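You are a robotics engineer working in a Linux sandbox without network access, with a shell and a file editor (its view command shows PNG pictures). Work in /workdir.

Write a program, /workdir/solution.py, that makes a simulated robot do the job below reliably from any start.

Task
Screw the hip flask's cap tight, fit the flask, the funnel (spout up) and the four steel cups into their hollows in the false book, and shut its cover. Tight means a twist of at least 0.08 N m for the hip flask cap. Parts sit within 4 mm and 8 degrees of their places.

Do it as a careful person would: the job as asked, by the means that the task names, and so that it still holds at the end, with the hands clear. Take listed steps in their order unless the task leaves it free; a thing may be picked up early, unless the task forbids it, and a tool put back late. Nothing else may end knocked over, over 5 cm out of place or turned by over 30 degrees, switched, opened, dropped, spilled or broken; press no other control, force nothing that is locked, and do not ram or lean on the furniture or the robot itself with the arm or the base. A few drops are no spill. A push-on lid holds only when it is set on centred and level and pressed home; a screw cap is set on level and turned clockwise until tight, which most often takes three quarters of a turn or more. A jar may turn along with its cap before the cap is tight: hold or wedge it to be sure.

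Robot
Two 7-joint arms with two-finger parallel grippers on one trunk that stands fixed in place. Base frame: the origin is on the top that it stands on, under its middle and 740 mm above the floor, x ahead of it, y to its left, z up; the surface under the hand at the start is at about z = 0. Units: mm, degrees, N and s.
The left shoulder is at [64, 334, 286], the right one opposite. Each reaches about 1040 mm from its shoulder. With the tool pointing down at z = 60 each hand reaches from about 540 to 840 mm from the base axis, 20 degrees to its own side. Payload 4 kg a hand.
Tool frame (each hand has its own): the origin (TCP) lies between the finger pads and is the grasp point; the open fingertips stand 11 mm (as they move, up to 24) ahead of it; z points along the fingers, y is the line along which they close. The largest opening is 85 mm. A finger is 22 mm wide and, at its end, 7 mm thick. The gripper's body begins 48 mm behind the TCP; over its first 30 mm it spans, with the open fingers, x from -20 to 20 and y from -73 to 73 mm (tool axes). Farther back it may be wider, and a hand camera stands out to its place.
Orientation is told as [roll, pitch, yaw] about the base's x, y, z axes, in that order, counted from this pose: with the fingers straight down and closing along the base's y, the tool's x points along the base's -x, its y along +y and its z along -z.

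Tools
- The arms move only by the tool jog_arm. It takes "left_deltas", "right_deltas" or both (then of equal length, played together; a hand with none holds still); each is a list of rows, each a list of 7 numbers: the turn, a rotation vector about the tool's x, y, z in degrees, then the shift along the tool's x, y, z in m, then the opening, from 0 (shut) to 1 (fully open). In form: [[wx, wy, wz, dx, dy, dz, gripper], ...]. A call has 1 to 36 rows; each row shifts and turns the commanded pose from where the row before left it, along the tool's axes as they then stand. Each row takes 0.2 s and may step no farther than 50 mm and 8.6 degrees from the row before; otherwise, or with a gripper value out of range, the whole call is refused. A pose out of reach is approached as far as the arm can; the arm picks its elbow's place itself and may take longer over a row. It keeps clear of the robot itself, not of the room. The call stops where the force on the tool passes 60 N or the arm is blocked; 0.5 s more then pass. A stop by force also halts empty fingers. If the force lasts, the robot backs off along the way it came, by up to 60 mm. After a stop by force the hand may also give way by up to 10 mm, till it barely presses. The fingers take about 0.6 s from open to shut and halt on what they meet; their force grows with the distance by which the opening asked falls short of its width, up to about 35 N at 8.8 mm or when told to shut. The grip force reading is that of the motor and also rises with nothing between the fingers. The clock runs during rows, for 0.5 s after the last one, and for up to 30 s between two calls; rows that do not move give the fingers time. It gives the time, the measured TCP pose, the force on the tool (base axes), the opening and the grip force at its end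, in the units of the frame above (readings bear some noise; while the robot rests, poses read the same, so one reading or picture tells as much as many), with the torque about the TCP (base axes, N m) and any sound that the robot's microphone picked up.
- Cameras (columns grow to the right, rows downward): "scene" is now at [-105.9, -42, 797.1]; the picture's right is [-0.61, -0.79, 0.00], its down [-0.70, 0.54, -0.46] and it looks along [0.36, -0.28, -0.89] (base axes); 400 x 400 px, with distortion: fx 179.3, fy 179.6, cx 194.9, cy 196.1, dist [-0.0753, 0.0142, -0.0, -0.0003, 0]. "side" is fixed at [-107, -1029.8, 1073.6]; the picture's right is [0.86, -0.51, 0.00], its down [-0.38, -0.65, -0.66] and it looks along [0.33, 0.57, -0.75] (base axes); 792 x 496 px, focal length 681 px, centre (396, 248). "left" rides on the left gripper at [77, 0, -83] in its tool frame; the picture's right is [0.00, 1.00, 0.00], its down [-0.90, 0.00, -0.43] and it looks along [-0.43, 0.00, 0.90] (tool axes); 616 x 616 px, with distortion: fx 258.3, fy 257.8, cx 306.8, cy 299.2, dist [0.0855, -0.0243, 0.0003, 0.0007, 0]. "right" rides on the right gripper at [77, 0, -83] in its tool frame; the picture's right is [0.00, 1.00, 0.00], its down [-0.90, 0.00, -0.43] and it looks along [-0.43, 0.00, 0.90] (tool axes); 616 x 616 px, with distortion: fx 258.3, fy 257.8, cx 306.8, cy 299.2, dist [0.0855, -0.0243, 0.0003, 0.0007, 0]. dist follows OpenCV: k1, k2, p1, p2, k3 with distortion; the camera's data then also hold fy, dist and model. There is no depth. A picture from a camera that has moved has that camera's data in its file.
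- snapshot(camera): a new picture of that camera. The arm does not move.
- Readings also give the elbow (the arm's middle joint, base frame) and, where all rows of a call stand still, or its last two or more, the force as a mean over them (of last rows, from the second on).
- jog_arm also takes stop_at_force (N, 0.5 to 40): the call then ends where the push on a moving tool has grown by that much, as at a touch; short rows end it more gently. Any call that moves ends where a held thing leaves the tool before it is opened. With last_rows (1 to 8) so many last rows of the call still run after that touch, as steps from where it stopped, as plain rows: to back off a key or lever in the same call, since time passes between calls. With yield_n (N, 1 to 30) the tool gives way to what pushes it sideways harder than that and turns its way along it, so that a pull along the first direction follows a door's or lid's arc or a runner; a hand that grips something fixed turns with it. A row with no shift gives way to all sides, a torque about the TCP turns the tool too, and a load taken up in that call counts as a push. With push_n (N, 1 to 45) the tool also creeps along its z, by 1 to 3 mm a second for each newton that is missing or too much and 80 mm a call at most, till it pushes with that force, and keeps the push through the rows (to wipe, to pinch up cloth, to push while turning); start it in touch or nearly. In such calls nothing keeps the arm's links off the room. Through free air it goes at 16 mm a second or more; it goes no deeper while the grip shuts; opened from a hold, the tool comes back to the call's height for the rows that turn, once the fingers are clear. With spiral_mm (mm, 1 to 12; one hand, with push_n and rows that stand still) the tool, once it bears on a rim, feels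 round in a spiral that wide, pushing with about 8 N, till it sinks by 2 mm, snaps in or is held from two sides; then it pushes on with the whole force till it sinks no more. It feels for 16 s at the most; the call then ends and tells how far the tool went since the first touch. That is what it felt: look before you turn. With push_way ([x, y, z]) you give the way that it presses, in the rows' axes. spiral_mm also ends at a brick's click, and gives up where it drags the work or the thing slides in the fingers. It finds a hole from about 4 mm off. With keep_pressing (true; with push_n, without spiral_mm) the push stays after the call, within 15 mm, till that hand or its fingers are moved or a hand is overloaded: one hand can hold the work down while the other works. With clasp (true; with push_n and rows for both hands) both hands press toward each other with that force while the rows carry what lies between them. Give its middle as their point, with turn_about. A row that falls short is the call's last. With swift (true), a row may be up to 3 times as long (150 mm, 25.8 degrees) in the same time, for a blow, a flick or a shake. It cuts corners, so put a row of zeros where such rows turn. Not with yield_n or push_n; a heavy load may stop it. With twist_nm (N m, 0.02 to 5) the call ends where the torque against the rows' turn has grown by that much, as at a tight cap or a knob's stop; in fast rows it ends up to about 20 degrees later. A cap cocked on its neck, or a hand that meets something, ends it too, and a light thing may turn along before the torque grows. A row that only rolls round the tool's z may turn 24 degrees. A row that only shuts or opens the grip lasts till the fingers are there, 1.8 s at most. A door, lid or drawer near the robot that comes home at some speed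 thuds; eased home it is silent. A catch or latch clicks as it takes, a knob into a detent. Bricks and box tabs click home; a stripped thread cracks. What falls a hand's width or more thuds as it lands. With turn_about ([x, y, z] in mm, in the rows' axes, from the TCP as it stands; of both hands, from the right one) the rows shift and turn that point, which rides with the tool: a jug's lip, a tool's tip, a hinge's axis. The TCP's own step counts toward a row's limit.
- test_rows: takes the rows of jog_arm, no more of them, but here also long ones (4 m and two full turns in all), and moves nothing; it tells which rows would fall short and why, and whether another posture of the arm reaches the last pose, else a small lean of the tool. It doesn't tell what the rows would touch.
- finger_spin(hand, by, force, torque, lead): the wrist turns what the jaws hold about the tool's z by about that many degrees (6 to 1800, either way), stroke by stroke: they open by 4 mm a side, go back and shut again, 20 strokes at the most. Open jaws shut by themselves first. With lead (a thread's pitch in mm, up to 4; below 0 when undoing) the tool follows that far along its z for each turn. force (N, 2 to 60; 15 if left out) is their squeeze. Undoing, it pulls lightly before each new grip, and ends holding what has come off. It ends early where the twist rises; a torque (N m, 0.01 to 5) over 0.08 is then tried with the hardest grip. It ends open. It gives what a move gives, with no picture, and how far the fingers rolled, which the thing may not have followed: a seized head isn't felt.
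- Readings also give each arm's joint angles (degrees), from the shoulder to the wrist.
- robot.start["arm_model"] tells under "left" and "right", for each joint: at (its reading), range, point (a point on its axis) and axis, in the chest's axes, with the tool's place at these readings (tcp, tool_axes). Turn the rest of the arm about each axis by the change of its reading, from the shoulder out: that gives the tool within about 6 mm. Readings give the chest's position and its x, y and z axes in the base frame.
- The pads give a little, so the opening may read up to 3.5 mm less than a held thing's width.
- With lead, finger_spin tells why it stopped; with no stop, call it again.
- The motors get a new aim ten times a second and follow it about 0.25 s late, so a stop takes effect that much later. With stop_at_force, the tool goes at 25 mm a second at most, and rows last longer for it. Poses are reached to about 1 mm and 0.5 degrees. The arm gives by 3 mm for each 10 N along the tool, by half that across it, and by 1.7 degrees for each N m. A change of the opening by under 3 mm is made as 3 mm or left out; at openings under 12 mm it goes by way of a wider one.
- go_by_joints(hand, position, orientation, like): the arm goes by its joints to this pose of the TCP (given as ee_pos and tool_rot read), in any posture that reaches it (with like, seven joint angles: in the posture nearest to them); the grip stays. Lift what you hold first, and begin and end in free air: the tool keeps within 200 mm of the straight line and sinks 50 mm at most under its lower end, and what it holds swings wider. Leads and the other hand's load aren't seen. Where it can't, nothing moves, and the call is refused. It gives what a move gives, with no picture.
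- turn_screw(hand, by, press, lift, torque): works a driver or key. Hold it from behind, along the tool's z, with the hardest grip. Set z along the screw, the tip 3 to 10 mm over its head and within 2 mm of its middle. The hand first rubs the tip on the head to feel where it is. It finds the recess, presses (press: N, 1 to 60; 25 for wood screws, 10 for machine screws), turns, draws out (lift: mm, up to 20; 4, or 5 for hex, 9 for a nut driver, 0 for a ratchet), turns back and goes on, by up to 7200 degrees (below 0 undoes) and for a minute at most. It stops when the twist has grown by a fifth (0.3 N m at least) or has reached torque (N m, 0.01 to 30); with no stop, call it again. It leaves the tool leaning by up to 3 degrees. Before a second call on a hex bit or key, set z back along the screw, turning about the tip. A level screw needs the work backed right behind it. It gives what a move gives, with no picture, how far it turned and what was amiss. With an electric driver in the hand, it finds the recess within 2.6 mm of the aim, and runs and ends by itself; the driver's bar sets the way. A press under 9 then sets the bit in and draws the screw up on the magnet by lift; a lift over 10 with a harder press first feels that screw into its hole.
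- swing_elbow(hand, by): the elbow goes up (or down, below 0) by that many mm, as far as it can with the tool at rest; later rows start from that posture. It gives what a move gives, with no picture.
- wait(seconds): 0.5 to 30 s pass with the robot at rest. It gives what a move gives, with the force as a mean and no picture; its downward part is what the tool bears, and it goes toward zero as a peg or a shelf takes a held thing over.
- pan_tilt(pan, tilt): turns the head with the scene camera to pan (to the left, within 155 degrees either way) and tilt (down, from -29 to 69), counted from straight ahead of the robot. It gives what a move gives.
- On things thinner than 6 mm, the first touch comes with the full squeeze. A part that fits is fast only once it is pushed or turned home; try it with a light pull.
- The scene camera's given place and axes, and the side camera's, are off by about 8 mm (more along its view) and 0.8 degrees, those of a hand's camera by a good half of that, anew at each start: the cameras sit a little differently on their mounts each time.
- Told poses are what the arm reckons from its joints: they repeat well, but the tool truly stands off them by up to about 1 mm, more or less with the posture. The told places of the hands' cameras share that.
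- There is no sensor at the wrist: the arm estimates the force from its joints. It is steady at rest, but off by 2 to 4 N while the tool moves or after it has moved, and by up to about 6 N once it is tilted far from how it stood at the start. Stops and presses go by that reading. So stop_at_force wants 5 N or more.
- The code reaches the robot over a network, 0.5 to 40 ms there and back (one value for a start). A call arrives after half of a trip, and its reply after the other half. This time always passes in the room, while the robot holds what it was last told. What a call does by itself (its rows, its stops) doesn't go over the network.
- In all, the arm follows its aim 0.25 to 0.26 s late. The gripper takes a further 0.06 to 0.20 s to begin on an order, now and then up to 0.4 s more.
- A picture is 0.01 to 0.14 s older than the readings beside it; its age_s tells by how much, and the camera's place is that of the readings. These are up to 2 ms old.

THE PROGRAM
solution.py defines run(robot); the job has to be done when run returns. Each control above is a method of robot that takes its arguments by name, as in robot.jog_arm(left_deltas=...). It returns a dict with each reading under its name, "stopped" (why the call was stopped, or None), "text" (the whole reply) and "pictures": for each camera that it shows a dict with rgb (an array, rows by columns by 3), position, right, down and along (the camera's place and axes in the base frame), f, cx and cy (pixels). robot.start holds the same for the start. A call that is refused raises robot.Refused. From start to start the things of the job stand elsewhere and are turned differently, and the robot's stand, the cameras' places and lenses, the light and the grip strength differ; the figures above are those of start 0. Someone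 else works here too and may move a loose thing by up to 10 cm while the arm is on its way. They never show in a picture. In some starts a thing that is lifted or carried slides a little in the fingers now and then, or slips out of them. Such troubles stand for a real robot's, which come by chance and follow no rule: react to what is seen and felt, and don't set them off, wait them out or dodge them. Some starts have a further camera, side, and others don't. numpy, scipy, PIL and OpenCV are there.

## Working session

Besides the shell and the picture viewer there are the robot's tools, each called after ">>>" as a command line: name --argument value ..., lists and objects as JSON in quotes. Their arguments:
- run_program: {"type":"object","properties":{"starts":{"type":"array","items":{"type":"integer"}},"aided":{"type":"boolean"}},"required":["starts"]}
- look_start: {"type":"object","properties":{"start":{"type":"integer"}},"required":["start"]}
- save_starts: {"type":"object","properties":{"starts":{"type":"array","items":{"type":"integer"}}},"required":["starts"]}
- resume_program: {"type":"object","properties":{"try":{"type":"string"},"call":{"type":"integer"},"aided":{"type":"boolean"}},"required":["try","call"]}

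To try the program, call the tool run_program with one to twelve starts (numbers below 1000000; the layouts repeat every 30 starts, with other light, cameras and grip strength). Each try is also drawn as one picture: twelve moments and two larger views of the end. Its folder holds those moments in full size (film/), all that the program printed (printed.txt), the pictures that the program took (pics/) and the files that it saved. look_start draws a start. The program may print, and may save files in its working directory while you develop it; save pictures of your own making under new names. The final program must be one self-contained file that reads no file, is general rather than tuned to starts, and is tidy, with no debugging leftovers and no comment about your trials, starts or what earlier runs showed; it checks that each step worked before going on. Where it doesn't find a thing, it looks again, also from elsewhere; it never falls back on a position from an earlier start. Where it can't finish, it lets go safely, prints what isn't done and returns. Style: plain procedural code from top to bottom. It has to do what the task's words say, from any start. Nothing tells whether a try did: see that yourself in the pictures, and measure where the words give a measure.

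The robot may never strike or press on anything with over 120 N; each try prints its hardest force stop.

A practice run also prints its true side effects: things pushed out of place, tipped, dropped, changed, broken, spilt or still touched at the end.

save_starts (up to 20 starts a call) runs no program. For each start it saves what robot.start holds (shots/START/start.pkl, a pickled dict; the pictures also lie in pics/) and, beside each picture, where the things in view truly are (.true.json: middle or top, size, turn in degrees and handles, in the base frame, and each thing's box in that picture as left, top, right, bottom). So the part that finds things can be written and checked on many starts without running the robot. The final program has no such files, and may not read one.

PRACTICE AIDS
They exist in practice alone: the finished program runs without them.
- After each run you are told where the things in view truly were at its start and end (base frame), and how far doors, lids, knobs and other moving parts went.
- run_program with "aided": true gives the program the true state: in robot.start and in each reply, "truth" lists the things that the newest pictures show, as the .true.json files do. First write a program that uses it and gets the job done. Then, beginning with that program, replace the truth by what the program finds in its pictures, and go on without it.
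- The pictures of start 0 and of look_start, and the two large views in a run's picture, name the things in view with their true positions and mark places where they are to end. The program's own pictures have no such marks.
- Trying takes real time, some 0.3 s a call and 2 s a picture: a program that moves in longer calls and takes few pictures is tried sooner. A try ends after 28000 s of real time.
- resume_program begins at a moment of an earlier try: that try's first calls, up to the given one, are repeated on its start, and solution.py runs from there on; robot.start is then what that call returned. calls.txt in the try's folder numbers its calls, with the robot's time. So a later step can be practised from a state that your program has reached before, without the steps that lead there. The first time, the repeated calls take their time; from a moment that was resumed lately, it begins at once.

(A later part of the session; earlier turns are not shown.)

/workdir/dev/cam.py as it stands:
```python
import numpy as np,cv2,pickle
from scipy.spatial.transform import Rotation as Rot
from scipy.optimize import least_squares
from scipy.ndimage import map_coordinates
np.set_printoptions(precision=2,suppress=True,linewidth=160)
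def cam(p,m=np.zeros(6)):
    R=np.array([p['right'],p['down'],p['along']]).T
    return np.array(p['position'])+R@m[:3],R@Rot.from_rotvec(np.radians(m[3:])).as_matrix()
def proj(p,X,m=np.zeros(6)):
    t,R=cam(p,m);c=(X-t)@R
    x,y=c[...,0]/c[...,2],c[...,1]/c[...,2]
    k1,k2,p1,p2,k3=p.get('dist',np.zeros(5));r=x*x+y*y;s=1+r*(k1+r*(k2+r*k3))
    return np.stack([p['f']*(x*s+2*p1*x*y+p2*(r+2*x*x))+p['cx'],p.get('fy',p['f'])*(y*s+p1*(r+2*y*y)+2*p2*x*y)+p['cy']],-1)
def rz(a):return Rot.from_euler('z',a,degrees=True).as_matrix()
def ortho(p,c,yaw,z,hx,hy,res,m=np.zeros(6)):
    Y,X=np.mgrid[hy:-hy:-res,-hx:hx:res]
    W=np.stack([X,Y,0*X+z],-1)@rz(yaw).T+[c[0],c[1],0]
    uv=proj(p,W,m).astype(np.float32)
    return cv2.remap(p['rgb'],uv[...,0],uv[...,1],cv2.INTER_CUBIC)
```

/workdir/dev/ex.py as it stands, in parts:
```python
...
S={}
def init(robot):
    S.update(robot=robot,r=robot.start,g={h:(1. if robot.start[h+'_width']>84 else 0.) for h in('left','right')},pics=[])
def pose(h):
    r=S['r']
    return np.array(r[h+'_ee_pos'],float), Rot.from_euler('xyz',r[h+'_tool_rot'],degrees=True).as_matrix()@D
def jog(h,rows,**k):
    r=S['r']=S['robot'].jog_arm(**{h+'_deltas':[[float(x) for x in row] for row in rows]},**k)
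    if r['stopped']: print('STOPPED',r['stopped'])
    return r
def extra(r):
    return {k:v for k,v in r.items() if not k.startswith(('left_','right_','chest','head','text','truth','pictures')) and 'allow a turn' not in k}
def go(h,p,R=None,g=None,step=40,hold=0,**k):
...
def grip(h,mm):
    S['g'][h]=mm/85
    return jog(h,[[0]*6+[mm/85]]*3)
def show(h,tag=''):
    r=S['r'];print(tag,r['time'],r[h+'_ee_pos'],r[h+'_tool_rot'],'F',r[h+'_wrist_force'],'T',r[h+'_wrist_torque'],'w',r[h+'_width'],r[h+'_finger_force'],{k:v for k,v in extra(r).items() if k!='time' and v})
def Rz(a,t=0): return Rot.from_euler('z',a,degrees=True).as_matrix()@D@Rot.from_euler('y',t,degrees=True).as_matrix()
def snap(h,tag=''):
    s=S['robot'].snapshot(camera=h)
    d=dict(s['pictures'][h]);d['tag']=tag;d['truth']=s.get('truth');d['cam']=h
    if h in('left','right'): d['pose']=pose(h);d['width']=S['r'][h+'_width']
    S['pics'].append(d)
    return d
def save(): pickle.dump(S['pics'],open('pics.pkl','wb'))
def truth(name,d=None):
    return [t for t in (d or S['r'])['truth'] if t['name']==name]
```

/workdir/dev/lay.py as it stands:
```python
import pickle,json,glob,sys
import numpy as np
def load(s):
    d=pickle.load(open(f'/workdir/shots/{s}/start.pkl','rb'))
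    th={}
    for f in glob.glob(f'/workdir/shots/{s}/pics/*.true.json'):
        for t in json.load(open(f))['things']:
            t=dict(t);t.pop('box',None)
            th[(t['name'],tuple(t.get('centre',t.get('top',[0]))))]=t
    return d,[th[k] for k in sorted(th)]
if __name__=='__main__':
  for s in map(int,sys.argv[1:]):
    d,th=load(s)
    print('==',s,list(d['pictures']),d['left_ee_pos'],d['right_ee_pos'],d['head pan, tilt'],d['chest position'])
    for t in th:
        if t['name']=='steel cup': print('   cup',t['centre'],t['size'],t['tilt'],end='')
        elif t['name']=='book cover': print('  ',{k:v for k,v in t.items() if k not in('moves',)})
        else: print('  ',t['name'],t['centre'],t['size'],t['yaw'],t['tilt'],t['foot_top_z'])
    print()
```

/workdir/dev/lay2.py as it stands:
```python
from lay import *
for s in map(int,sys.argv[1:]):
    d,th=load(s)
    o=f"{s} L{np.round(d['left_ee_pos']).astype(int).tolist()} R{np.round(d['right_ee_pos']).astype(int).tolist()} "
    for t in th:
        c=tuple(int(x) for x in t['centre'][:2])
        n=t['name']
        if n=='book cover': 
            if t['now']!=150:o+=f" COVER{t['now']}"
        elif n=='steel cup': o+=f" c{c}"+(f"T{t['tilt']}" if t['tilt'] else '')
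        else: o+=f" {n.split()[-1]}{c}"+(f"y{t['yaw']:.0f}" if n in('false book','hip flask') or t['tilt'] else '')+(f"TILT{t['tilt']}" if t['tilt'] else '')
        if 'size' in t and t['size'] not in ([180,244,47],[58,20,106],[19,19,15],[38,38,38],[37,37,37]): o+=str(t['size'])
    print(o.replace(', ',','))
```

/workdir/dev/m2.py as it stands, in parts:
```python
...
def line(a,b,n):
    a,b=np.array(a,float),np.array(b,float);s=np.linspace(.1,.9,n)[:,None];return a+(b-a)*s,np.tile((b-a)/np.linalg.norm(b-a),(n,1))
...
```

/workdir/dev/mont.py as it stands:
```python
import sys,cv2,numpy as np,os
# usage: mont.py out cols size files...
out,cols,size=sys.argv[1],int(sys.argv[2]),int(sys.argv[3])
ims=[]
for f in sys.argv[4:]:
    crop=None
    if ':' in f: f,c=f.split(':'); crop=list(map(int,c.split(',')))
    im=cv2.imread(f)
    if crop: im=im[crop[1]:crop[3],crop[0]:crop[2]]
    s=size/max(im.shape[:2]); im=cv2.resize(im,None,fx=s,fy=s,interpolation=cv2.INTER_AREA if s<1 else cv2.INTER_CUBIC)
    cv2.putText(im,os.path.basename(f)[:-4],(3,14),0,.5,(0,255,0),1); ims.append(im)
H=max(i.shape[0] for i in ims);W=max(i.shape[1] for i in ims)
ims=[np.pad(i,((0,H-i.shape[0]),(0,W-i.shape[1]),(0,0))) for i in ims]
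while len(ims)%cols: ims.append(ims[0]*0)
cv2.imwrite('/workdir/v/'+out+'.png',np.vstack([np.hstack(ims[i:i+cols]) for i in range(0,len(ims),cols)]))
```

```bash
cd /workdir; cat > dev/m3.py <<'E'
from cam import *
P=pickle.load(open('/workdir/runs/004_start27/pics.pkl','rb'))
m=np.array([3.15,3.05,-5.3,-.07,-.2,.18])
# side-on rectified views: vertical plane through the axis, facing the camera
C={'steel cup':(477,-716,18,34),'small steel funnel':(160,-471,19,34),'hip flask cap':(303,-573,8,20),'hip flask':(572,-615,60,60)}
rows=[]
for nm,c in C.items():
    ims=[]
    for p in P:
        if p['tag']!=nm: continue
        t,R=cam(p,m);X=np.array(c[:3]);v=X-t;v/=np.linalg.norm(v);a=np.cross(v,[0,0,1]);a/=np.linalg.norm(a);b=np.cross(v,a)
        s=np.linspace(-c[3],c[3],360);W=X+s[None,:,None]*a+s[:,None,None]*b
        uv=proj(p,W,m).astype(np.float32);ims.append(cv2.remap(p['rgb'],uv[...,0],uv[...,1],cv2.INTER_CUBIC)[...,::-1])
    rows.append(np.hstack(ims))
cv2.imwrite('/workdir/v/a.png',np.vstack(rows))
E
python3 dev/m3.py
```

```text
(no output)
```

View /workdir/v/a.png

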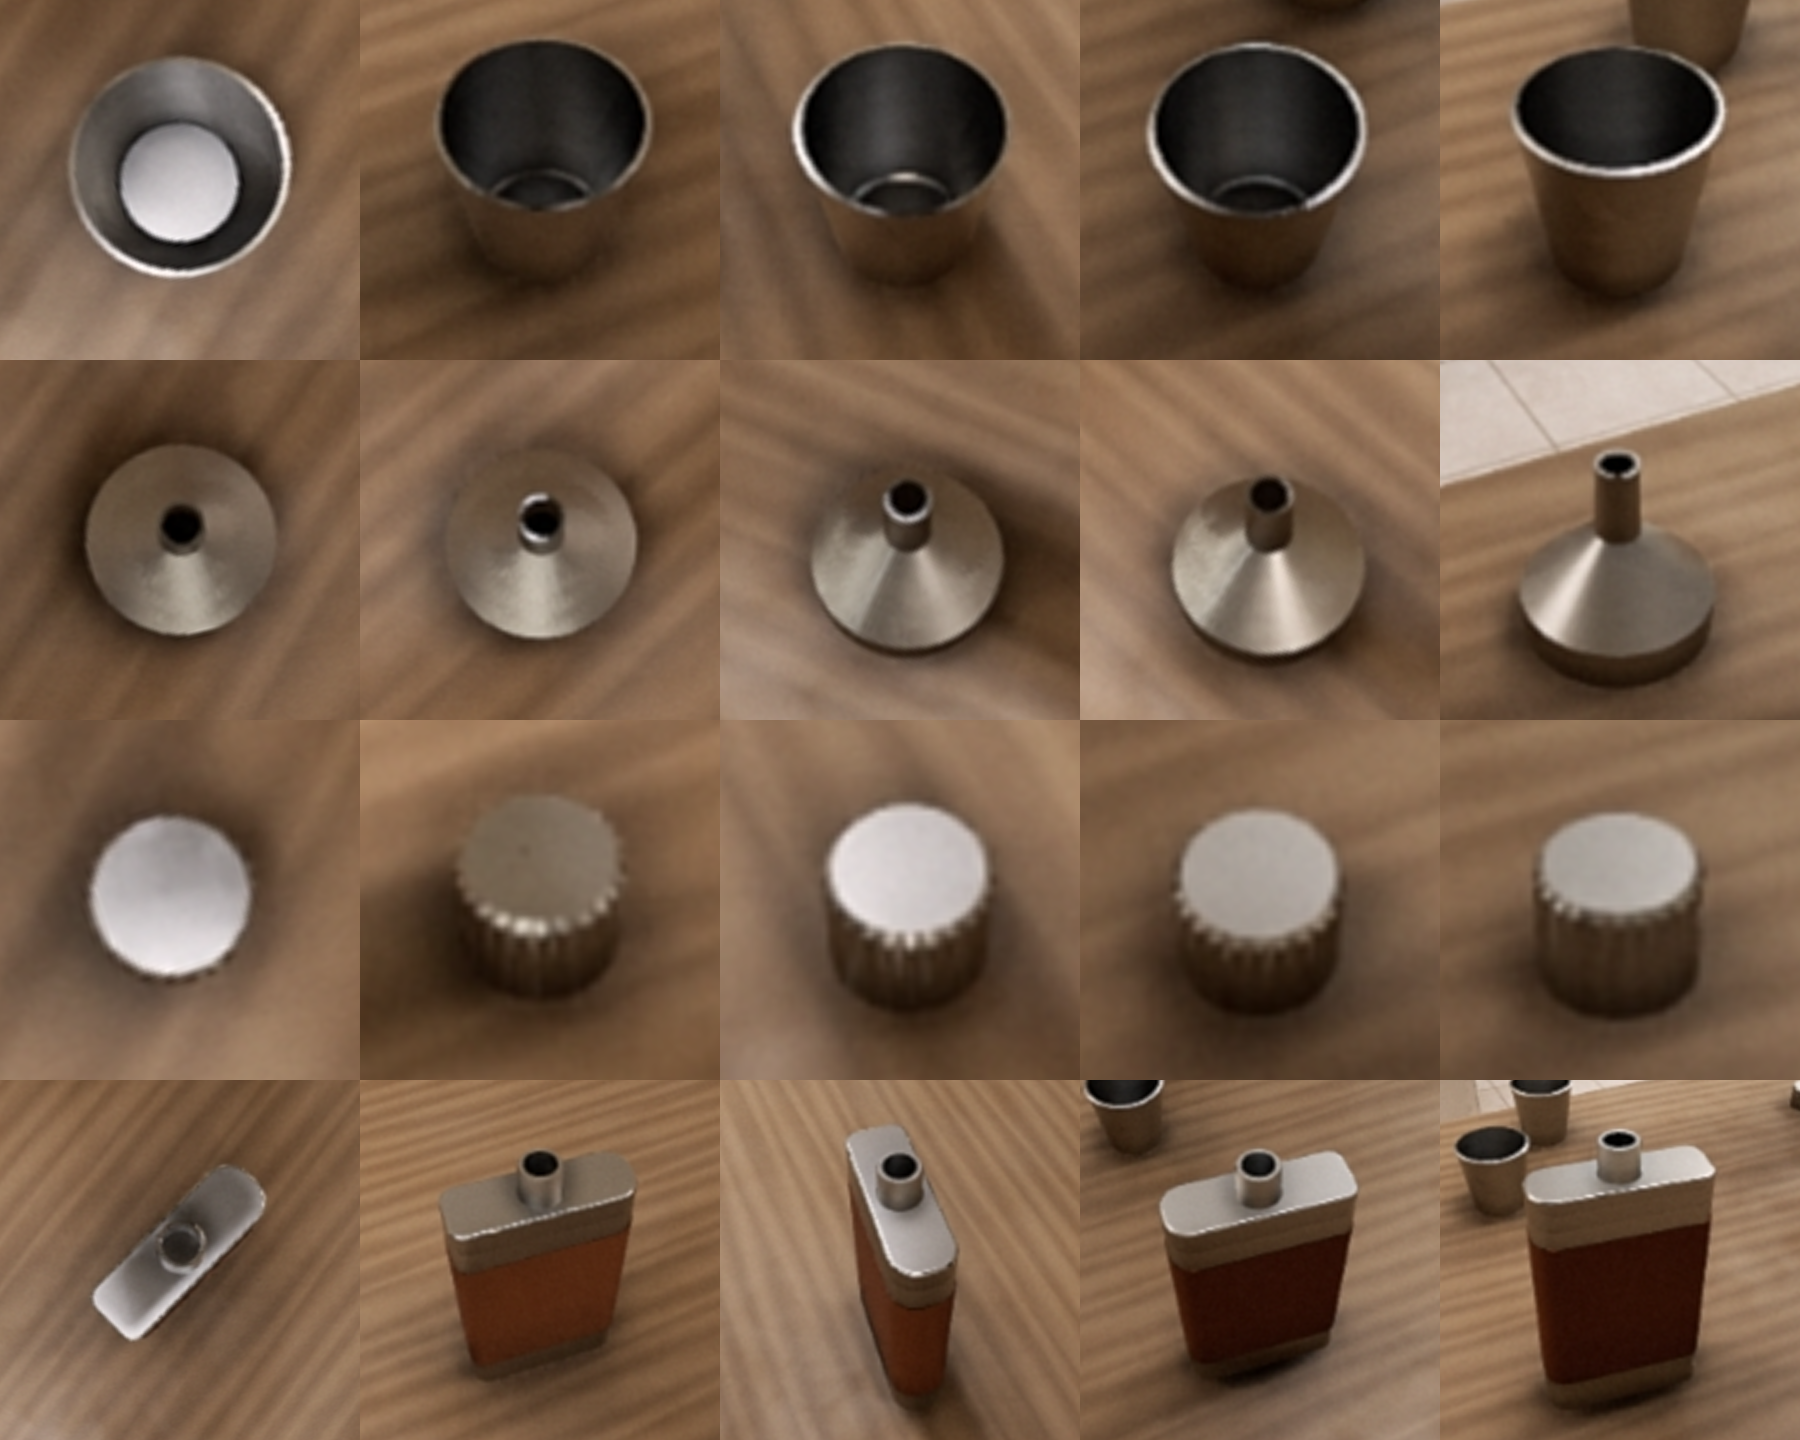

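```bash
cd /workdir
cat >> dev/ex.py <<'E'
def fk(h,q):
    m=S['model'][h];T=np.eye(4)
    for a,p,ax,qq in zip(m['at'],m['point'],m['axis'],q):
        R=Rot.from_rotvec(np.radians(qq-a)*np.array(ax)/np.linalg.norm(ax)).as_matrix();M=np.eye(4);M[:3,:3]=R;M[:3,3]=p-R@p;T=T@M
    return T[:3,:3]@m['tcp']+T[:3,3]+[0,0,285.8],T[:3,:3]@np.array(m['tool_axes']).T
def fine(h,p,R,**k):
    go(h,p,R,hold=2,**k)
    for i in range(3):
        if np.linalg.norm(pose(h)[0]-p)<.5:break
        go(h,p,R,hold=1)
E
python3 - <<'E'
import sys;sys.path.insert(0,'/workdir/dev')
from ex import *
for s in [0,5]:
  d=pickle.load(open(f'/workdir/shots/{s}/start.pkl','rb'))
  for h in('left','right'):
    m=d['arm_model'][h];T=np.eye(4);print(h)
    for a,p,ax in zip(m['at'],m['point'],m['axis']):
        print(T[:3,:3]@p+T[:3,3],T[:3,:3]@ax,end=' | ')
        R=Rot.from_rotvec(np.radians(-a)*np.array(ax)/np.linalg.norm(ax)).as_matrix();M=np.eye(4);M[:3,:3]=R;M[:3,3]=p-R@p;T=T@M
    print('\n',T[:3,:3]@m['tcp']+T[:3,3],(T[:3,:3]@np.array(m['tool_axes']).T).round(3).tolist())
E
cat > solution.py <<'E'
import sys; sys.path.insert(0,'/workdir/dev')
from ex import *
def run(robot):
    init(robot); h='right'
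    def tr(*names):
        d=snap('side')
        for n in names: print('   TRUTH',[{k:v for k,v in t.items() if k not in('size','axis','pivot','shut_open','moves')} for t in truth(n,d)])
    c=np.array(truth('hip flask cap')[0]['centre']);f=np.array(truth('hip flask')[0]['centre'])
    R=Rz(130)
    go(h,[c[0],c[1],150],R,g=.5); fine(h,[c[0],c[1],60],R); fine(h,[c[0],c[1],26],R)
    grip(h,0); show(h,'gripped'); snap(h)
    go(h,[c[0],c[1],160],R); snap(h)
    go(h,[f[0],f[1],160],R); fine(h,[f[0],f[1],140],R); show(h,'over'); snap(h); tr('hip flask','hip flask cap')
    p=pose(h)[0]
    jog(h,[[0,0,0,0,0,.001,0]]*30,stop_at_force=6); show(h,'down'); snap(h); tr('hip flask','hip flask cap')
    for i in range(6):
        jog(h,[[0,0,8,0,0,0,0]]*3,push_n=6); show(h,'turn'); tr('hip flask','hip flask cap')
    for i in range(5):
        S['r']=robot.finger_spin(hand=h,by=120,torque=.12,lead=2); show(h,'spin'); tr('hip flask','hip flask cap')
    snap(h)
    S['g'][h]=.5
    go(h,[f[0],f[1],230],R)
    # cover
    cv=truth('book cover',robot.start)[0];pv=np.array(cv['pivot']);yaw=truth('false book',robot.start)[0]['yaw']
    ex=np.array([np.cos(np.radians(yaw)),np.sin(np.radians(yaw)),0]);ez=np.array([0,0,1.])
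    def fork(a,t,w):
        a=np.radians(a);t=np.radians(t)
        z=-(ex*np.cos(t)+ez*np.sin(t));y=-(ex*np.sin(t)-ez*np.cos(t))
        edge=pv+180*(ex*np.cos(a)+ez*np.sin(a))
        return edge-y*(w/2-2)+z*0,np.array([np.cross(y,z),y,z]).T
    p,R=fork(150,120,50)
    go(h,[400,-300,280],Rz(190)); S['r']=robot.swing_elbow(hand=h,by=200); print(S['r']['right_joint angles'],S['r']['time'])
    go(h,p+R[:,1]*5-R[:,2]*60,R,g=50/85); show(h,'pre'); print(S['r']['right_joint angles']);S['r']=robot.swing_elbow(hand=h,by=200); print(S['r']['right_joint angles'],extra(S['r']))
    go(h,p+R[:,1]*5,R); show(h,'in'); tr('book cover')
    a0=150
    for a1 in [130,110,98,85,60]:
        for a in np.linspace(a0,a1,4)[1:]:
            p,R=fork(a,90+(a-90)/2,50); go(h,p,R,step=8)
        show(h,a1); tr('book cover')
        go(h,p+R[:,1]*12,R,step=4,hold=6); show(h,'back'); tr('book cover'); a0=a1
    save()
E
```

```text
left
[  60.   330.  -128.3] [ 0.  0. -1.] | [ 60.   335.38   0.  ] [-0.  1.  0.] | [ 59.97 341.72 210.38] [ 0. -0.  1.] | [ 60.03 335.38 420.8 ] [-0.  1.  0.] | [ 60.   329.   629.18] [-0. -0.  1.] | [ 60.02 328.81 735.09] [-0.  1.  0.] | [ 60.02 328.61 902.49] [-0. -0.  1.] | 
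 [  60.08  328.64 1044.59] [[-1.0, 0.0, -0.0], [-0.0, -1.0, -0.0], [-0.0, -0.0, 1.0]]
right
[  60.  -330.  -128.3] [0. 0. 1.] | [  59.95 -335.39    0.  ] [0. 1. 0.] | [  59.96 -341.75  210.4 ] [-0.  0. -1.] | [  59.99 -335.35  420.76] [-0.  1. -0.] | [  59.96 -329.    629.2 ] [-0.  0. -1.] | [  59.96 -328.82  735.18] [ 0.  1. -0.] | [  59.95 -328.64  902.58] [ 0. -0. -1.] | 
 [  59.86 -328.67 1044.68] [[-1.0, -0.0, -0.0], [0.0, -1.0, 0.0], [-0.0, 0.0, 1.0]]
left
[  60.   330.  -128.3] [ 0.  0. -1.] | [ 60.03 335.37  -0.  ] [0. 1. 0.] | [ 59.99 341.79 210.39] [-0. -0.  1.] | [ 59.97 335.36 420.77] [ 0.  1. -0.] | [ 60.04 329.02 629.28] [ 0. -0.  1.] | [ 59.99 328.84 735.15] [ 0.  1. -0.] | [ 59.98 328.67 902.65] [0. 0. 1.] | 
 [  59.99  328.63 1044.65] [[-1.0, -0.0, 0.0], [0.0, -1.0, 0.0], [0.0, 0.0, 1.0]]
right
[  60.  -330.  -128.3] [0. 0. 1.] | [  59.96 -335.41    0.  ] [-0.  1.  0.] | [  59.98 -341.75  210.47] [-0.  0. -1.] | [  60.02 -335.34  420.78] [-0.  1.  0.] | [  60.04 -328.97  629.21] [-0.  0. -1.] | [  59.99 -328.89  735.1 ] [-0.  1.  0.] | [  60.01 -328.67  902.6 ] [ 0.  0. -1.] | 
 [  59.99 -328.69 1044.6 ] [[-1.0, 0.0, -0.0], [-0.0, -1.0, -0.0], [-0.0, -0.0, 1.0]]
```

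>>> run_program --starts '[9]' --aided true

```text
start 9: the program crashed; ended at 141 s after 76 calls; force stops 0; side effects: wk cover is still touched; picture: runs/005_start9/film.png
truly, at the start (base frame, mm): false book middle [387.0, -287.0, 24.0], turned -77.0 degrees; hip flask middle [272.0, -589.0, 53.0], turned 12.0 degrees; small steel funnel middle [363.0, -573.0, 19.0], turned -133.0 degrees; steel cup middle [285.0, -454.0, 18.0], turned -139.0 degrees; steel cup middle [483.0, -529.0, 18.0], turned 156.0 degrees; steel cup middle [158.0, -81.0, 18.0], turned 53.0 degrees; steel cup middle [31.0, -206.0, 18.0], turned 104.0 degrees; hip flask cap middle [373.0, -664.0, 8.0], turned -16.0 degrees; book cover middle [349.0, -123.0, 94.0], turned to 150.0 degrees (shut 0.0, open 150.0)
truly, at the end (base frame, mm): false book middle [387.0, -287.0, 24.0], turned -77.0 degrees; hip flask middle [275.0, -591.0, 53.0], turned -106.0 degrees; small steel funnel middle [363.0, -573.0, 19.0], turned -133.0 degrees; steel cup middle [285.0, -454.0, 18.0], turned -139.0 degrees; steel cup middle [483.0, -529.0, 18.0], turned 156.0 degrees; steel cup middle [158.0, -81.0, 18.0], turned 53.0 degrees; steel cup middle [31.0, -206.0, 18.0], turned 104.0 degrees; hip flask cap middle [275.0, -591.0, 106.0], turned -38.0 degrees; book cover middle [355.0, -150.0, 123.0], turned to 124.3 degrees (shut 0.0, open 150.0)
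truly, parts that move: book cover turns from 0 (shut) to 150 (open) degrees: 150 at the start, 124.3 to 150 on the way, 124.3 at the end
andles': [[344.0, -102.0, 196.0]], 'now': 124.3}]
back 135.9 [348.3, -122.8, 205.4] [-20.5, -0.8, 14.4] F [-8.3, 15.8, -8.3] T [-2.83, -1.23, 0.27] w 50.8 0.2 {'right hand out of reach, approached as far as the arm can': 'row 1 (row 1: the arm would meet the other arm; short by 4.0 mm and 1.0 degrees)'}
   TRUTH [{'name': 'book cover', 'centre': [355.0, -150.0, 123.0], 'handles': [[344.0, -102.0, 196.0]], 'now': 124.3}]
85 138.1 [348.3, -122.8, 205.4] [-20.5, -0.8, 14.4] F [-8.3, 15.9, -8.3] T [-2.85, -1.22, 0.26] w 50.8 0.4 {'right hand out of reach, approached as far as the arm can': 'row 1 (row 1: the arm would meet the other arm; short by 8.0 mm and 2.0 degrees)'}
   TRUTH [{'name': 'book cover', 'centre': [355.0, -150.0, 123.0], 'handles': [[344.0, -102.0, 196.0]], 'now': 124.3}]
back 138.8 [348.3, -122.8, 205.4] [-20.5, -0.8, 14.4] F [-8.3, 15.8, -8.4] T [-2.84, -1.22, 0.27] w 50.8 0.1 {'right hand out of reach, approached as far as the arm can': 'row 1 (row 1: the arm would meet the other arm; short by 4.0 mm and 1.0 degrees)'}
   TRUTH [{'name': 'book cover', 'centre': [355.0, -150.0, 123.0], 'handles': [[344.0, -102.0, 196.0]], 'now': 124.3}]
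60 140.9 [348.3, -122.8, 205.4] [-20.5, -0.8, 14.4] F [-8.5, 15.7, -8.2] T [-2.82, -1.23, 0.27] w 50.8 0.0 {'right hand out of reach, approached as far as the arm can': 'row 1 (row 1: the arm would meet the other arm; short by 8.0 mm and 1.0 degrees)'}
   TRUTH [{'name': 'book cover', 'centre': [355.0, -150.0, 123.0], 'handles': [[344.0, -102.0, 196.0]], 'now': 124.3}]
Traceback (most recent call last):
  File "solution.py", line 40, in run
    go(h,p+R[:,1]*12,R,step=4,hold=6); show(h,'back'); tr('book cover'); a0=a1
    ~~^^^^^^^^^^^^^^^^^^^^^^^^^^^^^^^
  File "/workdir/dev/ex.py", line 29, in go
    return jog(h,rows,**k)
  File "/workdir/dev/ex.py", line 12, in jog
    r=S['r']=S['robot'].jog_arm(**{h+'_deltas':[[float(x) for x in row] for row in rows]},**k)
             ~~~~~~~~~~~~~~~~~~^^^^^^^^^^^^^^^^^^^^^^^^^^^^^^^^^^^^^^^^^^^^^^^^^^^^^^^^^^^^^^^
Refused: the rows must be a list of 1 to 36 entries
```

```bash
cd /workdir/runs/005_start9; sed -e "s/'name': //; s/'centre': //; s/'foot_top_z'.*//; s/\.0,/,/g; s/\.0\]/]/g" printed.txt | tr -d "'" | awk '/TRUTH/{printf "%s",$0;next}{printf "\n%s",$0}' | sed 's/   TRUTH//g' | cut -c1-420 | head -26
```

```text
gripped 10.8 [372.8, -663.7, 25.7] [0.1, -0.3, 130] F [-0.3, -1.2, 0.9] T [0.02, -0.17, 0.18] w 18.5 27.7 {}
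over 14.6 [272.1, -588.8, 140.1] [0.1, 0.1, 129.9] F [-1.3, 0.3, 0.9] T [-0.14, -0.32, 0.12] w 18.5 28.0 {} [{hip flask, [272, -589, 53], yaw: 12, tilt: 0,  [{hip flask cap, [272, -589, 122], yaw: -16, tilt: 0, 
STOPPED stopped in row 19 (right hand): the force on the tool changed by as much as was asked; the commanded pose now lies on the rows line, as far along as the tool got
down 19.1 [272.6, -589.1, 125.3] [0.1, 0.1, 129.9] F [-1.3, -1.1, 0.9] T [0.19, -0.2, 0.3] w 18.5 27.3 {stopped: "stopped in row 19 (right hand): the force on the tool changed by as much as was asked; the commanded pose now lies on the rows line, as far along as the tool got", stopped in row 19 (right hand): "the force on the tool changed by as much as was asked; the commanded pose now lies on the rows line, as far a
turn 20.2 [272.9, -589.9, 125.1] [-0.1, 0.1, 106.1] F [1.1, -0.5, 7.1] T [0.21, 0.07, 0.21] w 18.5 27.7 {} [{hip flask, [273, -590, 53], yaw: 10, tilt: 0,  [{hip flask cap, [273, -590, 107], yaw: -39, tilt: 0, 
turn 21.4 [273.2, -590.4, 125] [-0.1, 0.1, 81.9] F [-0.8, -0.4, 6.4] T [0.05, -0.16, 0.28] w 18.5 27.4 {} [{hip flask, [273, -591, 53], yaw: 9, tilt: 0,  [{hip flask cap, [273, -591, 107], yaw: -63, tilt: 0, 
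turn 22.5 [273.2, -590.9, 124.8] [-0.2, -0.1, 57.8] F [0.4, -0.3, 6.4] T [0.08, -0.02, 0.01] w 18.5 28.0 {} [{hip flask, [273, -591, 53], yaw: 7, tilt: 0,  [{hip flask cap, [273, -591, 106], yaw: -87, tilt: 0, 
turn 23.8 [273, -590.4, 124.6] [-0.2, -0.2, 34.1] F [-0.6, -0.9, 8] T [0.24, -0.13, 0.01] w 18.5 27.7 {} [{hip flask, [273, -591, 53], yaw: 5, tilt: 0,  [{hip flask cap, [273, -591, 106], yaw: -111, tilt: 0, 
turn 25.0 [273.4, -590.5, 124.5] [-0.3, -0.2, 10] F [-0.8, -0.2, 5.4] T [0.12, -0.25, 0.04] w 18.5 27.8 {} [{hip flask, [273, -591, 53], yaw: 1, tilt: 0,  [{hip flask cap, [273, -591, 106], yaw: -135, tilt: 0, 
turn 26.1 [273.1, -590.8, 124.4] [-0.2, -0.1, -13.8] F [-2, 0.2, 5.7] T [0.04, -0.43, 0.05] w 18.5 27.7 {} [{hip flask, [273, -591, 53], yaw: 1, tilt: 0,  [{hip flask cap, [273, -591, 106], yaw: -159, tilt: 0, 
spin 42.6 [273.5, -589.8, 123.9] [-0.1, -0.4, -14] F [-0.7, -0.1, 0.5] T [0.04, -0.28, 0.01] w 28.5 0.1 {fingers rolled: 120, strokes: 3} [{hip flask, [274, -589, 53], yaw: -35, tilt: 0,  [{hip flask cap, [274, -589, 106], yaw: 82, tilt: 0, 
spin 58.4 [274.1, -590.5, 123.9] [-0.1, -0.3, -13.9] F [0.6, -1.5, -0.5] T [0.31, -0.1, -0.1] w 28.5 0.1 {fingers rolled: 120, strokes: 3} [{hip flask, [275, -591, 53], yaw: -146, tilt: 0,  [{hip flask cap, [275, -591, 106], yaw: -38, tilt: 0, 
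spin 74.7 [274.4, -589.8, 123.5] [-0.5, -0.3, -14] F [0.4, -1.5, -1.5] T [0.22, -0.08, 0.05] w 28.5 0.1 {fingers rolled: 120, strokes: 3} [{hip flask, [273, -590, 53], yaw: 106, tilt: 0,  [{hip flask cap, [273, -590, 106], yaw: -158, tilt: 0, 
spin 90.8 [273.7, -590.1, 123.3] [-0.2, -0.5, -14.1] F [0.4, -0.3, -0.6] T [0.09, 0, 0.07] w 28.5 0.1 {fingers rolled: 120, strokes: 3} [{hip flask, [275, -590, 53], yaw: -4, tilt: 0,  [{hip flask cap, [275, -590, 106], yaw: 82, tilt: 0, 
spin 107.2 [273.6, -590.1, 123.4] [-0.1, -0.5, -13.9] F [0.3, -1.1, 1.2] T [0.24, -0.25, 0.07] w 28.5 0.0 {fingers rolled: 120, strokes: 3} [{hip flask, [275, -591, 53], yaw: -106, tilt: 0,  [{hip flask cap, [275, -591, 106], yaw: -38, tilt: 0, 
[9.4, 6.3, 5.5, 105.1, -0.8, 68.4, 6.4] 115.2
pre 121.0 [328, -31.7, 200.2] [-30, 0.2, 13] F [-1.4, -1.1, 0.9] T [0.19, -0.39, 0.39] w 50.5 0.0 {}
[102.5, 67.5, 96, 88.7, -37.4, 94.5, -175.5]
[102.4, 67.3, 95.8, 88.8, -37.3, 94.5, -175.4] {stopped: None, time: 121.8, right hand out of reach, approached as far as the arm can: row 1}
in 123.4 [335.9, -60.6, 148.1] [-30.2, -0.2, 13] F [-2.4, -0.8, -0.3] T [0.24, -0.47, 0.3] w 50.5 0.1 {} [{book cover, [349, -123, 94], handles: [[332, -49, 138]], now: 150.0}]
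130 126.9 [345.5, -107.2, 194.2] [-20, -0.4, 12.7] F [-2.5, 1.6, -1] T [-0.34, -0.25, -0.12] w 50.8 0.0 {} [{book cover, [354, -142, 117], handles: [[341, -87, 184]], now: 130.5}]
back 129.3 [342.9, -96.5, 190.8] [-19.9, 0.3, 13.1] F [-0.1, -1.4, -1.4] T [0.32, -0.14, 0.18] w 50.8 0.1 {} [{book cover, [353, -138, 113], handles: [[339, -78, 176]], now: 134.6}]
110 132.4 [348.3, -122.8, 205.4] [-20.5, -0.8, 14.4] F [-8.3, 15.9, -8.1] T [-2.82, -1.23, 0.26] w 50.8 0.1 {right hand out of reach, approached as far as the arm can: row 1 (row 1: the arm would meet the other arm; short by 7.0 mm and 2.0 degrees)} [{book cover, [355, -150, 123], handles: [[344, -102, 196]], now: 124.3}]
back 133.1 [348.3, -122.8, 205.4] [-20.5, -0.8, 14.4] F [-8.1, 16.1, -8.3] T [-2.85, -1.21, 0.25] w 50.8 0.5 {right hand out of reach, approached as far as the arm can: row 1 (row 1: the arm would meet the other arm; short by 4.0 mm and 1.0 degrees)} [{book cover, [355, -150, 123], handles: [[344, -102, 196]], now: 124.3}]
98 135.2 [348.3, -122.8, 205.4] [-20.5, -0.8, 14.4] F [-8.1, 15.8, -8.1] T [-2.82, -1.2, 0.26] w 50.8 0.2 {right hand out of reach, approached as far as the arm can: row 1 (row 1: the arm would meet the other arm; short by 8.0 mm and 2.0 degrees)} [{book cover, [355, -150, 123], handles: [[344, -102, 196]], now: 124.3}]
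```

```bash
cd /workdir
head -14 runs/005_start9/calls.txt | tr '\n' ';'
python3 - <<'E'
s=open('/workdir/dev/ex.py').read()
s=s.replace("if r['stopped']: print('STOPPED',r['stopped'])","if r['stopped']: print('STOPPED',r['stopped'][:130])").replace("if k!='time' and v})","if k!='time' and v and not k.startswith('stopped')},**kw)").replace("def show(h,tag=''):","def show(h,tag='',**kw):")
open('/workdir/dev/ex.py','w').write(s)
E
cat > solution.py <<'E'
import sys; sys.path.insert(0,'/workdir/dev')
from ex import *
def run(robot):
    init(robot); h='right'
    def tr(tag):
        r=S['r'];f=truth('hip flask')[0];c=truth('hip flask cap')[0]
        print(tag,r['time'],'z',r[h+'_ee_pos'][2],'yaw',r[h+'_tool_rot'][2],'Fz',r[h+'_wrist_force'][2],'Tz',r[h+'_wrist_torque'][2],'flask',f['yaw'],f['tilt'],'cap',c['yaw'],c['foot_top_z'][1],'rel',(f['yaw']-c['yaw']-28)%360,r.get('sound',''),[k for k in extra(r) if not k.startswith(('stopped','time'))])
    c=np.array(truth('hip flask cap')[0]['centre']);f=np.array(truth('hip flask')[0]['centre'])
    go(h,[c[0],c[1],250],Rz(150),g=.5)
    R=Rz(290)
    go(h,[c[0],c[1],150],R,g=.5); fine(h,[c[0],c[1],60],R); fine(h,[c[0],c[1],25],R)
    grip(h,0)
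    go(h,[c[0],c[1],160],R)
    go(h,[f[0],f[1],160],R); fine(h,[f[0],f[1],140],R); snap(h); print(S['r']['right_joint angles'])
    jog(h,[[0,0,0,0,0,.001,0]]*30,stop_at_force=6); tr('down')
    for i in range(8):
        jog(h,[[0,0,6,0,0,0,0]]*4,push_n=15,twist_nm=.05); tr('turn')
    for i in range(12):
        jog(h,[[0,0,3,0,0,0,0]]*3,push_n=15); tr('15')
    for i in range(5):
        jog(h,[[0,0,2,0,0,0,0]]*3,push_n=30); tr('30')
    print(S['r']['right_joint angles'])
    snap(h);save()
E
```

```text
1 4.0 s jog_arm;2 5.5 s jog_arm;3 6.3 s jog_arm;4 7.2 s jog_arm;5 8.2 s jog_arm;6 9.2 s jog_arm;7 10.8 s jog_arm;8 10.8 s snapshot;9 12.1 s jog_arm;10 12.1 s snapshot;11 13.5 s jog_arm;12 14.6 s jog_arm;13 14.6 s snapshot;14 14.7 s snapshot;
```

>>> run_program --starts '[9]' --aided true

```text
start 9: the program ran to its end; ended at 56 s after 42 calls; force stops 0; side effects: wk flask is still touched; wk cap is still touched; picture: runs/006_start9/film.png
truly, at the start (base frame, mm): false book middle [387.0, -287.0, 24.0], turned -77.0 degrees; hip flask middle [272.0, -589.0, 53.0], turned 12.0 degrees; small steel funnel middle [363.0, -573.0, 19.0], turned -133.0 degrees; steel cup middle [285.0, -454.0, 18.0], turned -139.0 degrees; steel cup middle [483.0, -529.0, 18.0], turned 156.0 degrees; steel cup middle [158.0, -81.0, 18.0], turned 53.0 degrees; steel cup middle [31.0, -206.0, 18.0], turned 104.0 degrees; hip flask cap middle [373.0, -664.0, 8.0], turned -16.0 degrees; book cover middle [349.0, -123.0, 94.0], turned to 150.0 degrees (shut 0.0, open 150.0)
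truly, at the end (base frame, mm): false book middle [387.0, -287.0, 24.0], turned -77.0 degrees; hip flask middle [277.0, -594.0, 53.0], turned 9.0 degrees; small steel funnel middle [363.0, -573.0, 19.0], turned -133.0 degrees; steel cup middle [285.0, -454.0, 18.0], turned -139.0 degrees; steel cup middle [483.0, -529.0, 18.0], turned 156.0 degrees; steel cup middle [158.0, -81.0, 18.0], turned 53.0 degrees; steel cup middle [31.0, -206.0, 18.0], turned 104.0 degrees; hip flask cap middle [277.0, -594.0, 105.0], turned 49.0 degrees; book cover middle [349.0, -123.0, 94.0], turned to 150.0 degrees (shut 0.0, open 150.0)
truly, parts that move: book cover turns from 0 (shut) to 150 (open) degrees: 150 at the start, 150 to 150 on the way, 150 at the end
-94.3 Fz 10.7 Tz 0.07 flask 12.0 0 cap -40.0 114.0 rel 24.0  []
STOPPED stopped in row 2 (right hand): the torque grew by the amount asked; the commanded pose is now the measured one
turn 28.8 z 124.0 yaw -96.7 Fz -0.6 Tz 0.22 flask 16.0 1 cap -43.0 114.0 rel 31.0  []
turn 30.1 z 123.5 yaw -120.5 Fz 11.6 Tz 0.0 flask 16.0 1 cap -67.0 114.0 rel 55.0  []
STOPPED stopped in row 4 (right hand): the torque grew by the amount asked; the commanded pose is now the measured one
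turn 31.2 z 123.2 yaw -131.5 Fz 0.6 Tz 0.2 flask 19.0 0 cap -78.0 114.0 rel 69.0  []
turn 32.5 z 122.9 yaw -155.0 Fz 14.2 Tz 0.18 flask 18.0 0 cap -102.0 114.0 rel 92.0  []
turn 33.9 z 122.6 yaw -179.1 Fz 10.3 Tz 0.11 flask 18.0 0 cap -126.0 114.0 rel 116.0  []
STOPPED stopped in row 4 (right hand): the torque grew by the amount asked; the commanded pose is now the measured one
turn 35.3 z 122.5 yaw 161.0 Fz -0.6 Tz 0.23 flask 20.0 0 cap -146.0 114.0 rel 138.0  []
turn 36.6 z 121.8 yaw 136.9 Fz 14.0 Tz 0.07 flask 20.0 1 cap -171.0 114.0 rel 163.0  []
15 37.7 z 121.7 yaw 127.8 Fz 16.3 Tz -0.02 flask 20.0 1 cap 180.0 114.0 rel 172.0  []
15 38.8 z 121.5 yaw 118.9 Fz 15.2 Tz 0.2 flask 20.0 1 cap 171.0 114.0 rel 181.0  []
15 39.9 z 121.4 yaw 109.7 Fz 13.8 Tz -0.03 flask 20.0 1 cap 162.0 114.0 rel 190.0  []
15 41.0 z 121.1 yaw 101.0 Fz 14.5 Tz 0.0 flask 20.0 1 cap 153.0 114.0 rel 199.0  []
15 42.1 z 120.9 yaw 92.0 Fz 13.7 Tz 0.13 flask 20.0 1 cap 144.0 114.0 rel 208.0  []
15 43.2 z 120.7 yaw 83.0 Fz 15.7 Tz 0.18 flask 20.0 1 cap 134.0 114.0 rel 218.0  []
15 44.3 z 120.7 yaw 73.9 Fz 15.3 Tz 0.11 flask 20.0 1 cap 125.0 113.0 rel 227.0  []
15 45.4 z 120.6 yaw 64.9 Fz 15.3 Tz 0.06 flask 20.0 1 cap 116.0 113.0 rel 236.0  []
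15 46.5 z 120.5 yaw 55.9 Fz 14.2 Tz 0.0 flask 20.0 1 cap 107.0 113.0 rel 245.0  []
15 47.6 z 120.5 yaw 46.7 Fz 16.0 Tz 0.17 flask 20.0 1 cap 97.0 113.0 rel 255.0  []
15 48.7 z 120.3 yaw 38.0 Fz 13.2 Tz -0.02 flask 19.0 0 cap 88.0 113.0 rel 263.0  []
15 49.8 z 120.3 yaw 28.8 Fz 15.0 Tz 0.08 flask 19.0 0 cap 79.0 113.0 rel 272.0  []
30 50.9 z 119.3 yaw 23.0 Fz 29.8 Tz 0.1 flask 19.0 1 cap 73.0 113.0 rel 278.0  []
30 52.0 z 119.0 yaw 17.1 Fz 29.5 Tz 0.27 flask 18.0 0 cap 67.0 113.0 rel 283.0  []
30 53.1 z 118.8 yaw 11.5 Fz 29.8 Tz 0.18 flask 17.0 0 cap 61.0 113.0 rel 288.0  []
30 54.4 z 118.8 yaw 5.4 Fz 29.3 Tz 0.33 flask 14.0 0 cap 55.0 113.0 rel 291.0  []
30 55.5 z 118.9 yaw -0.8 Fz 31.4 Tz 0.18 flask 9.0 0 cap 49.0 113.0 rel 292.0  []
[-23.6, 22.7, 35.5, 123.8, -21.6, 38.2, -106.8]
```

```bash
cd /workdir; head -20 runs/006*/printed.txt | cut -c1-170
```

```text
[-89.9, 26.7, -51.8, 120.1, 29.1, 46.2, 130.1]
STOPPED stopped in row 21 (right hand): the force on the tool changed by as much as was asked; the commanded pose now lies on the row's li
down 26.6 z 124.5 yaw -70.2 Fz 0.0 Tz 0.26 flask 12.0 0 cap -16.0 114.0 rel 0.0  []
turn 27.9 z 124.0 yaw -94.3 Fz 10.7 Tz 0.07 flask 12.0 0 cap -40.0 114.0 rel 24.0  []
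STOPPED stopped in row 2 (right hand): the torque grew by the amount asked; the commanded pose is now the measured one
turn 28.8 z 124.0 yaw -96.7 Fz -0.6 Tz 0.22 flask 16.0 1 cap -43.0 114.0 rel 31.0  []
turn 30.1 z 123.5 yaw -120.5 Fz 11.6 Tz 0.0 flask 16.0 1 cap -67.0 114.0 rel 55.0  []
STOPPED stopped in row 4 (right hand): the torque grew by the amount asked; the commanded pose is now the measured one
turn 31.2 z 123.2 yaw -131.5 Fz 0.6 Tz 0.2 flask 19.0 0 cap -78.0 114.0 rel 69.0  []
turn 32.5 z 122.9 yaw -155.0 Fz 14.2 Tz 0.18 flask 18.0 0 cap -102.0 114.0 rel 92.0  []
turn 33.9 z 122.6 yaw -179.1 Fz 10.3 Tz 0.11 flask 18.0 0 cap -126.0 114.0 rel 116.0  []
STOPPED stopped in row 4 (right hand): the torque grew by the amount asked; the commanded pose is now the measured one
turn 35.3 z 122.5 yaw 161.0 Fz -0.6 Tz 0.23 flask 20.0 0 cap -146.0 114.0 rel 138.0  []
turn 36.6 z 121.8 yaw 136.9 Fz 14.0 Tz 0.07 flask 20.0 1 cap -171.0 114.0 rel 163.0  []
15 37.7 z 121.7 yaw 127.8 Fz 16.3 Tz -0.02 flask 20.0 1 cap 180.0 114.0 rel 172.0  []
15 38.8 z 121.5 yaw 118.9 Fz 15.2 Tz 0.2 flask 20.0 1 cap 171.0 114.0 rel 181.0  []
15 39.9 z 121.4 yaw 109.7 Fz 13.8 Tz -0.03 flask 20.0 1 cap 162.0 114.0 rel 190.0  []
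15 41.0 z 121.1 yaw 101.0 Fz 14.5 Tz 0.0 flask 20.0 1 cap 153.0 114.0 rel 199.0  []
15 42.1 z 120.9 yaw 92.0 Fz 13.7 Tz 0.13 flask 20.0 1 cap 144.0 114.0 rel 208.0  []
15 43.2 z 120.7 yaw 83.0 Fz 15.7 Tz 0.18 flask 20.0 1 cap 134.0 114.0 rel 218.0  []
```

```bash
cd /workdir
cat > dev/m4.py <<'E'
from cam import *
from lay import load
for s in range(30):
    d,th=load(s)
    b=[t for t in th if t['name']=='false book'][0];o=''
    if s<10: th=th+[t for t in load(s+30)[1] if t not in th]
    n=0
    for t in th:
        if 'book' in t['name']:continue
        n+=1
        q=(np.array(t['centre'])-b['centre'])@rz(b['yaw'])
        if -300<q[0]<-80 and abs(q[1])<175: o+=f" {t['name'].split()[-1]}({q[0]:.0f},{q[1]:.0f})"
    print(s,d['pictures']['scene']['position'].round(),'n',n,o,end=' ||')
ims=[]
for s in [0,8,12,14,15,27]:
    d,th=load(s)
    im=ortho(d['pictures']['side'],[250,-150],0,0,800,900,3)[...,::-1].copy()
    f=lambda x,y:(int((x-250+800)/3),int((900-150-y)/3))
    for x in range(-400,1001,200): cv2.line(im,f(x,-1100),f(x,800),(0,255,0) if x else (0,0,255))
    for y in range(-1000,801,200): cv2.line(im,f(-600,y),f(1100,y),(0,255,0) if y else (0,0,255))
    ims.append(im)
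cv2.imwrite('/workdir/v/a.png',np.vstack([np.hstack(ims[:3]),np.hstack(ims[3:])]))
ims=[]
for s in [0,8,9,13,20,26,27,29]:
    d,th=load(s);p=d['pictures']['side'];im=cv2.resize(p['rgb'][...,::-1],None,fx=2,fy=2)
    a=np.linspace(0,6.3,30)
    L=[np.c_[46*np.cos(a),46*np.sin(a),0*a],np.array([[40,25,90],[40,-25,90],[-90,-25,90],[-90,25,90],[40,25,90]]),np.array([[0,0,90],p['position']*.7+[0,0,27]]),np.array([[0,0,0],[0,0,300]])]
    for l in L: cv2.polylines(im,[(proj(p,l)*2).astype(np.int32)],False,(0,255,0))
    u,v=(proj(p,np.array([0,0,100]))*2).astype(int);im=np.pad(im,((200,200),(200,200),(0,0)));ims.append(im[v:v+400,u:u+400])
cv2.imwrite('/workdir/v/b.png',np.vstack([np.hstack(ims[:4]),np.hstack(ims[4:])]))
E
python3 dev/m4.py
```

```text
0 [-106.  -42.  797.] n 7  flask(-262,35) funnel(-142,113) ||1 [-95. -31. 800.] n 6  ||2 [-107.  -28.  790.] n 6  ||3 [-106.  -62.  812.] n 9  ||4 [-90. -41. 811.] n 7  ||5 [-108.  -42.  796.] n 8  ||6 [-95. -52. 812.] n 8  cup(-281,129) cup(-217,-102) ||7 [-103.  -42.  799.] n 7  ||8 [-133.  -72.  805.] n 8  ||9 [-109.  -55.  804.] n 7  ||10 [-98. -34. 800.] n 7  cup(-194,143) ||11 [-93. -30. 802.] n 6  ||12 [-103.  -56.  809.] n 7  ||13 [-101.  -38.  799.] n 7  ||14 [-98.  -4. 792.] n 6  ||15 [-96. -34. 800.] n 7  ||16 [-97. -48. 808.] n 5  ||17 [-107.  -53.  804.] n 7  ||18 [-99. -32. 797.] n 7  ||19 [-98. -38. 801.] n 7  ||20 [-98. -54. 812.] n 7  ||21 [-102.  -31.  795.] n 6  ||22 [-107.  -30.  791.] n 7  ||23 [-99. -53. 810.] n 7  cup(-129,161) ||24 [-89. -37. 809.] n 7  cup(-224,-97) cup(-227,42) ||25 [-103.  -41.  799.] n 7  funnel(-258,82) ||26 [-109.  -59.  806.] n 7  ||27 [-97. -35. 800.] n 7  cup(-238,-163) ||28 [-122.  -59.  799.] n 7  cup(-200,140) ||29 [-103.  -48.  803.] n 6  cup(-298,175) ||
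```

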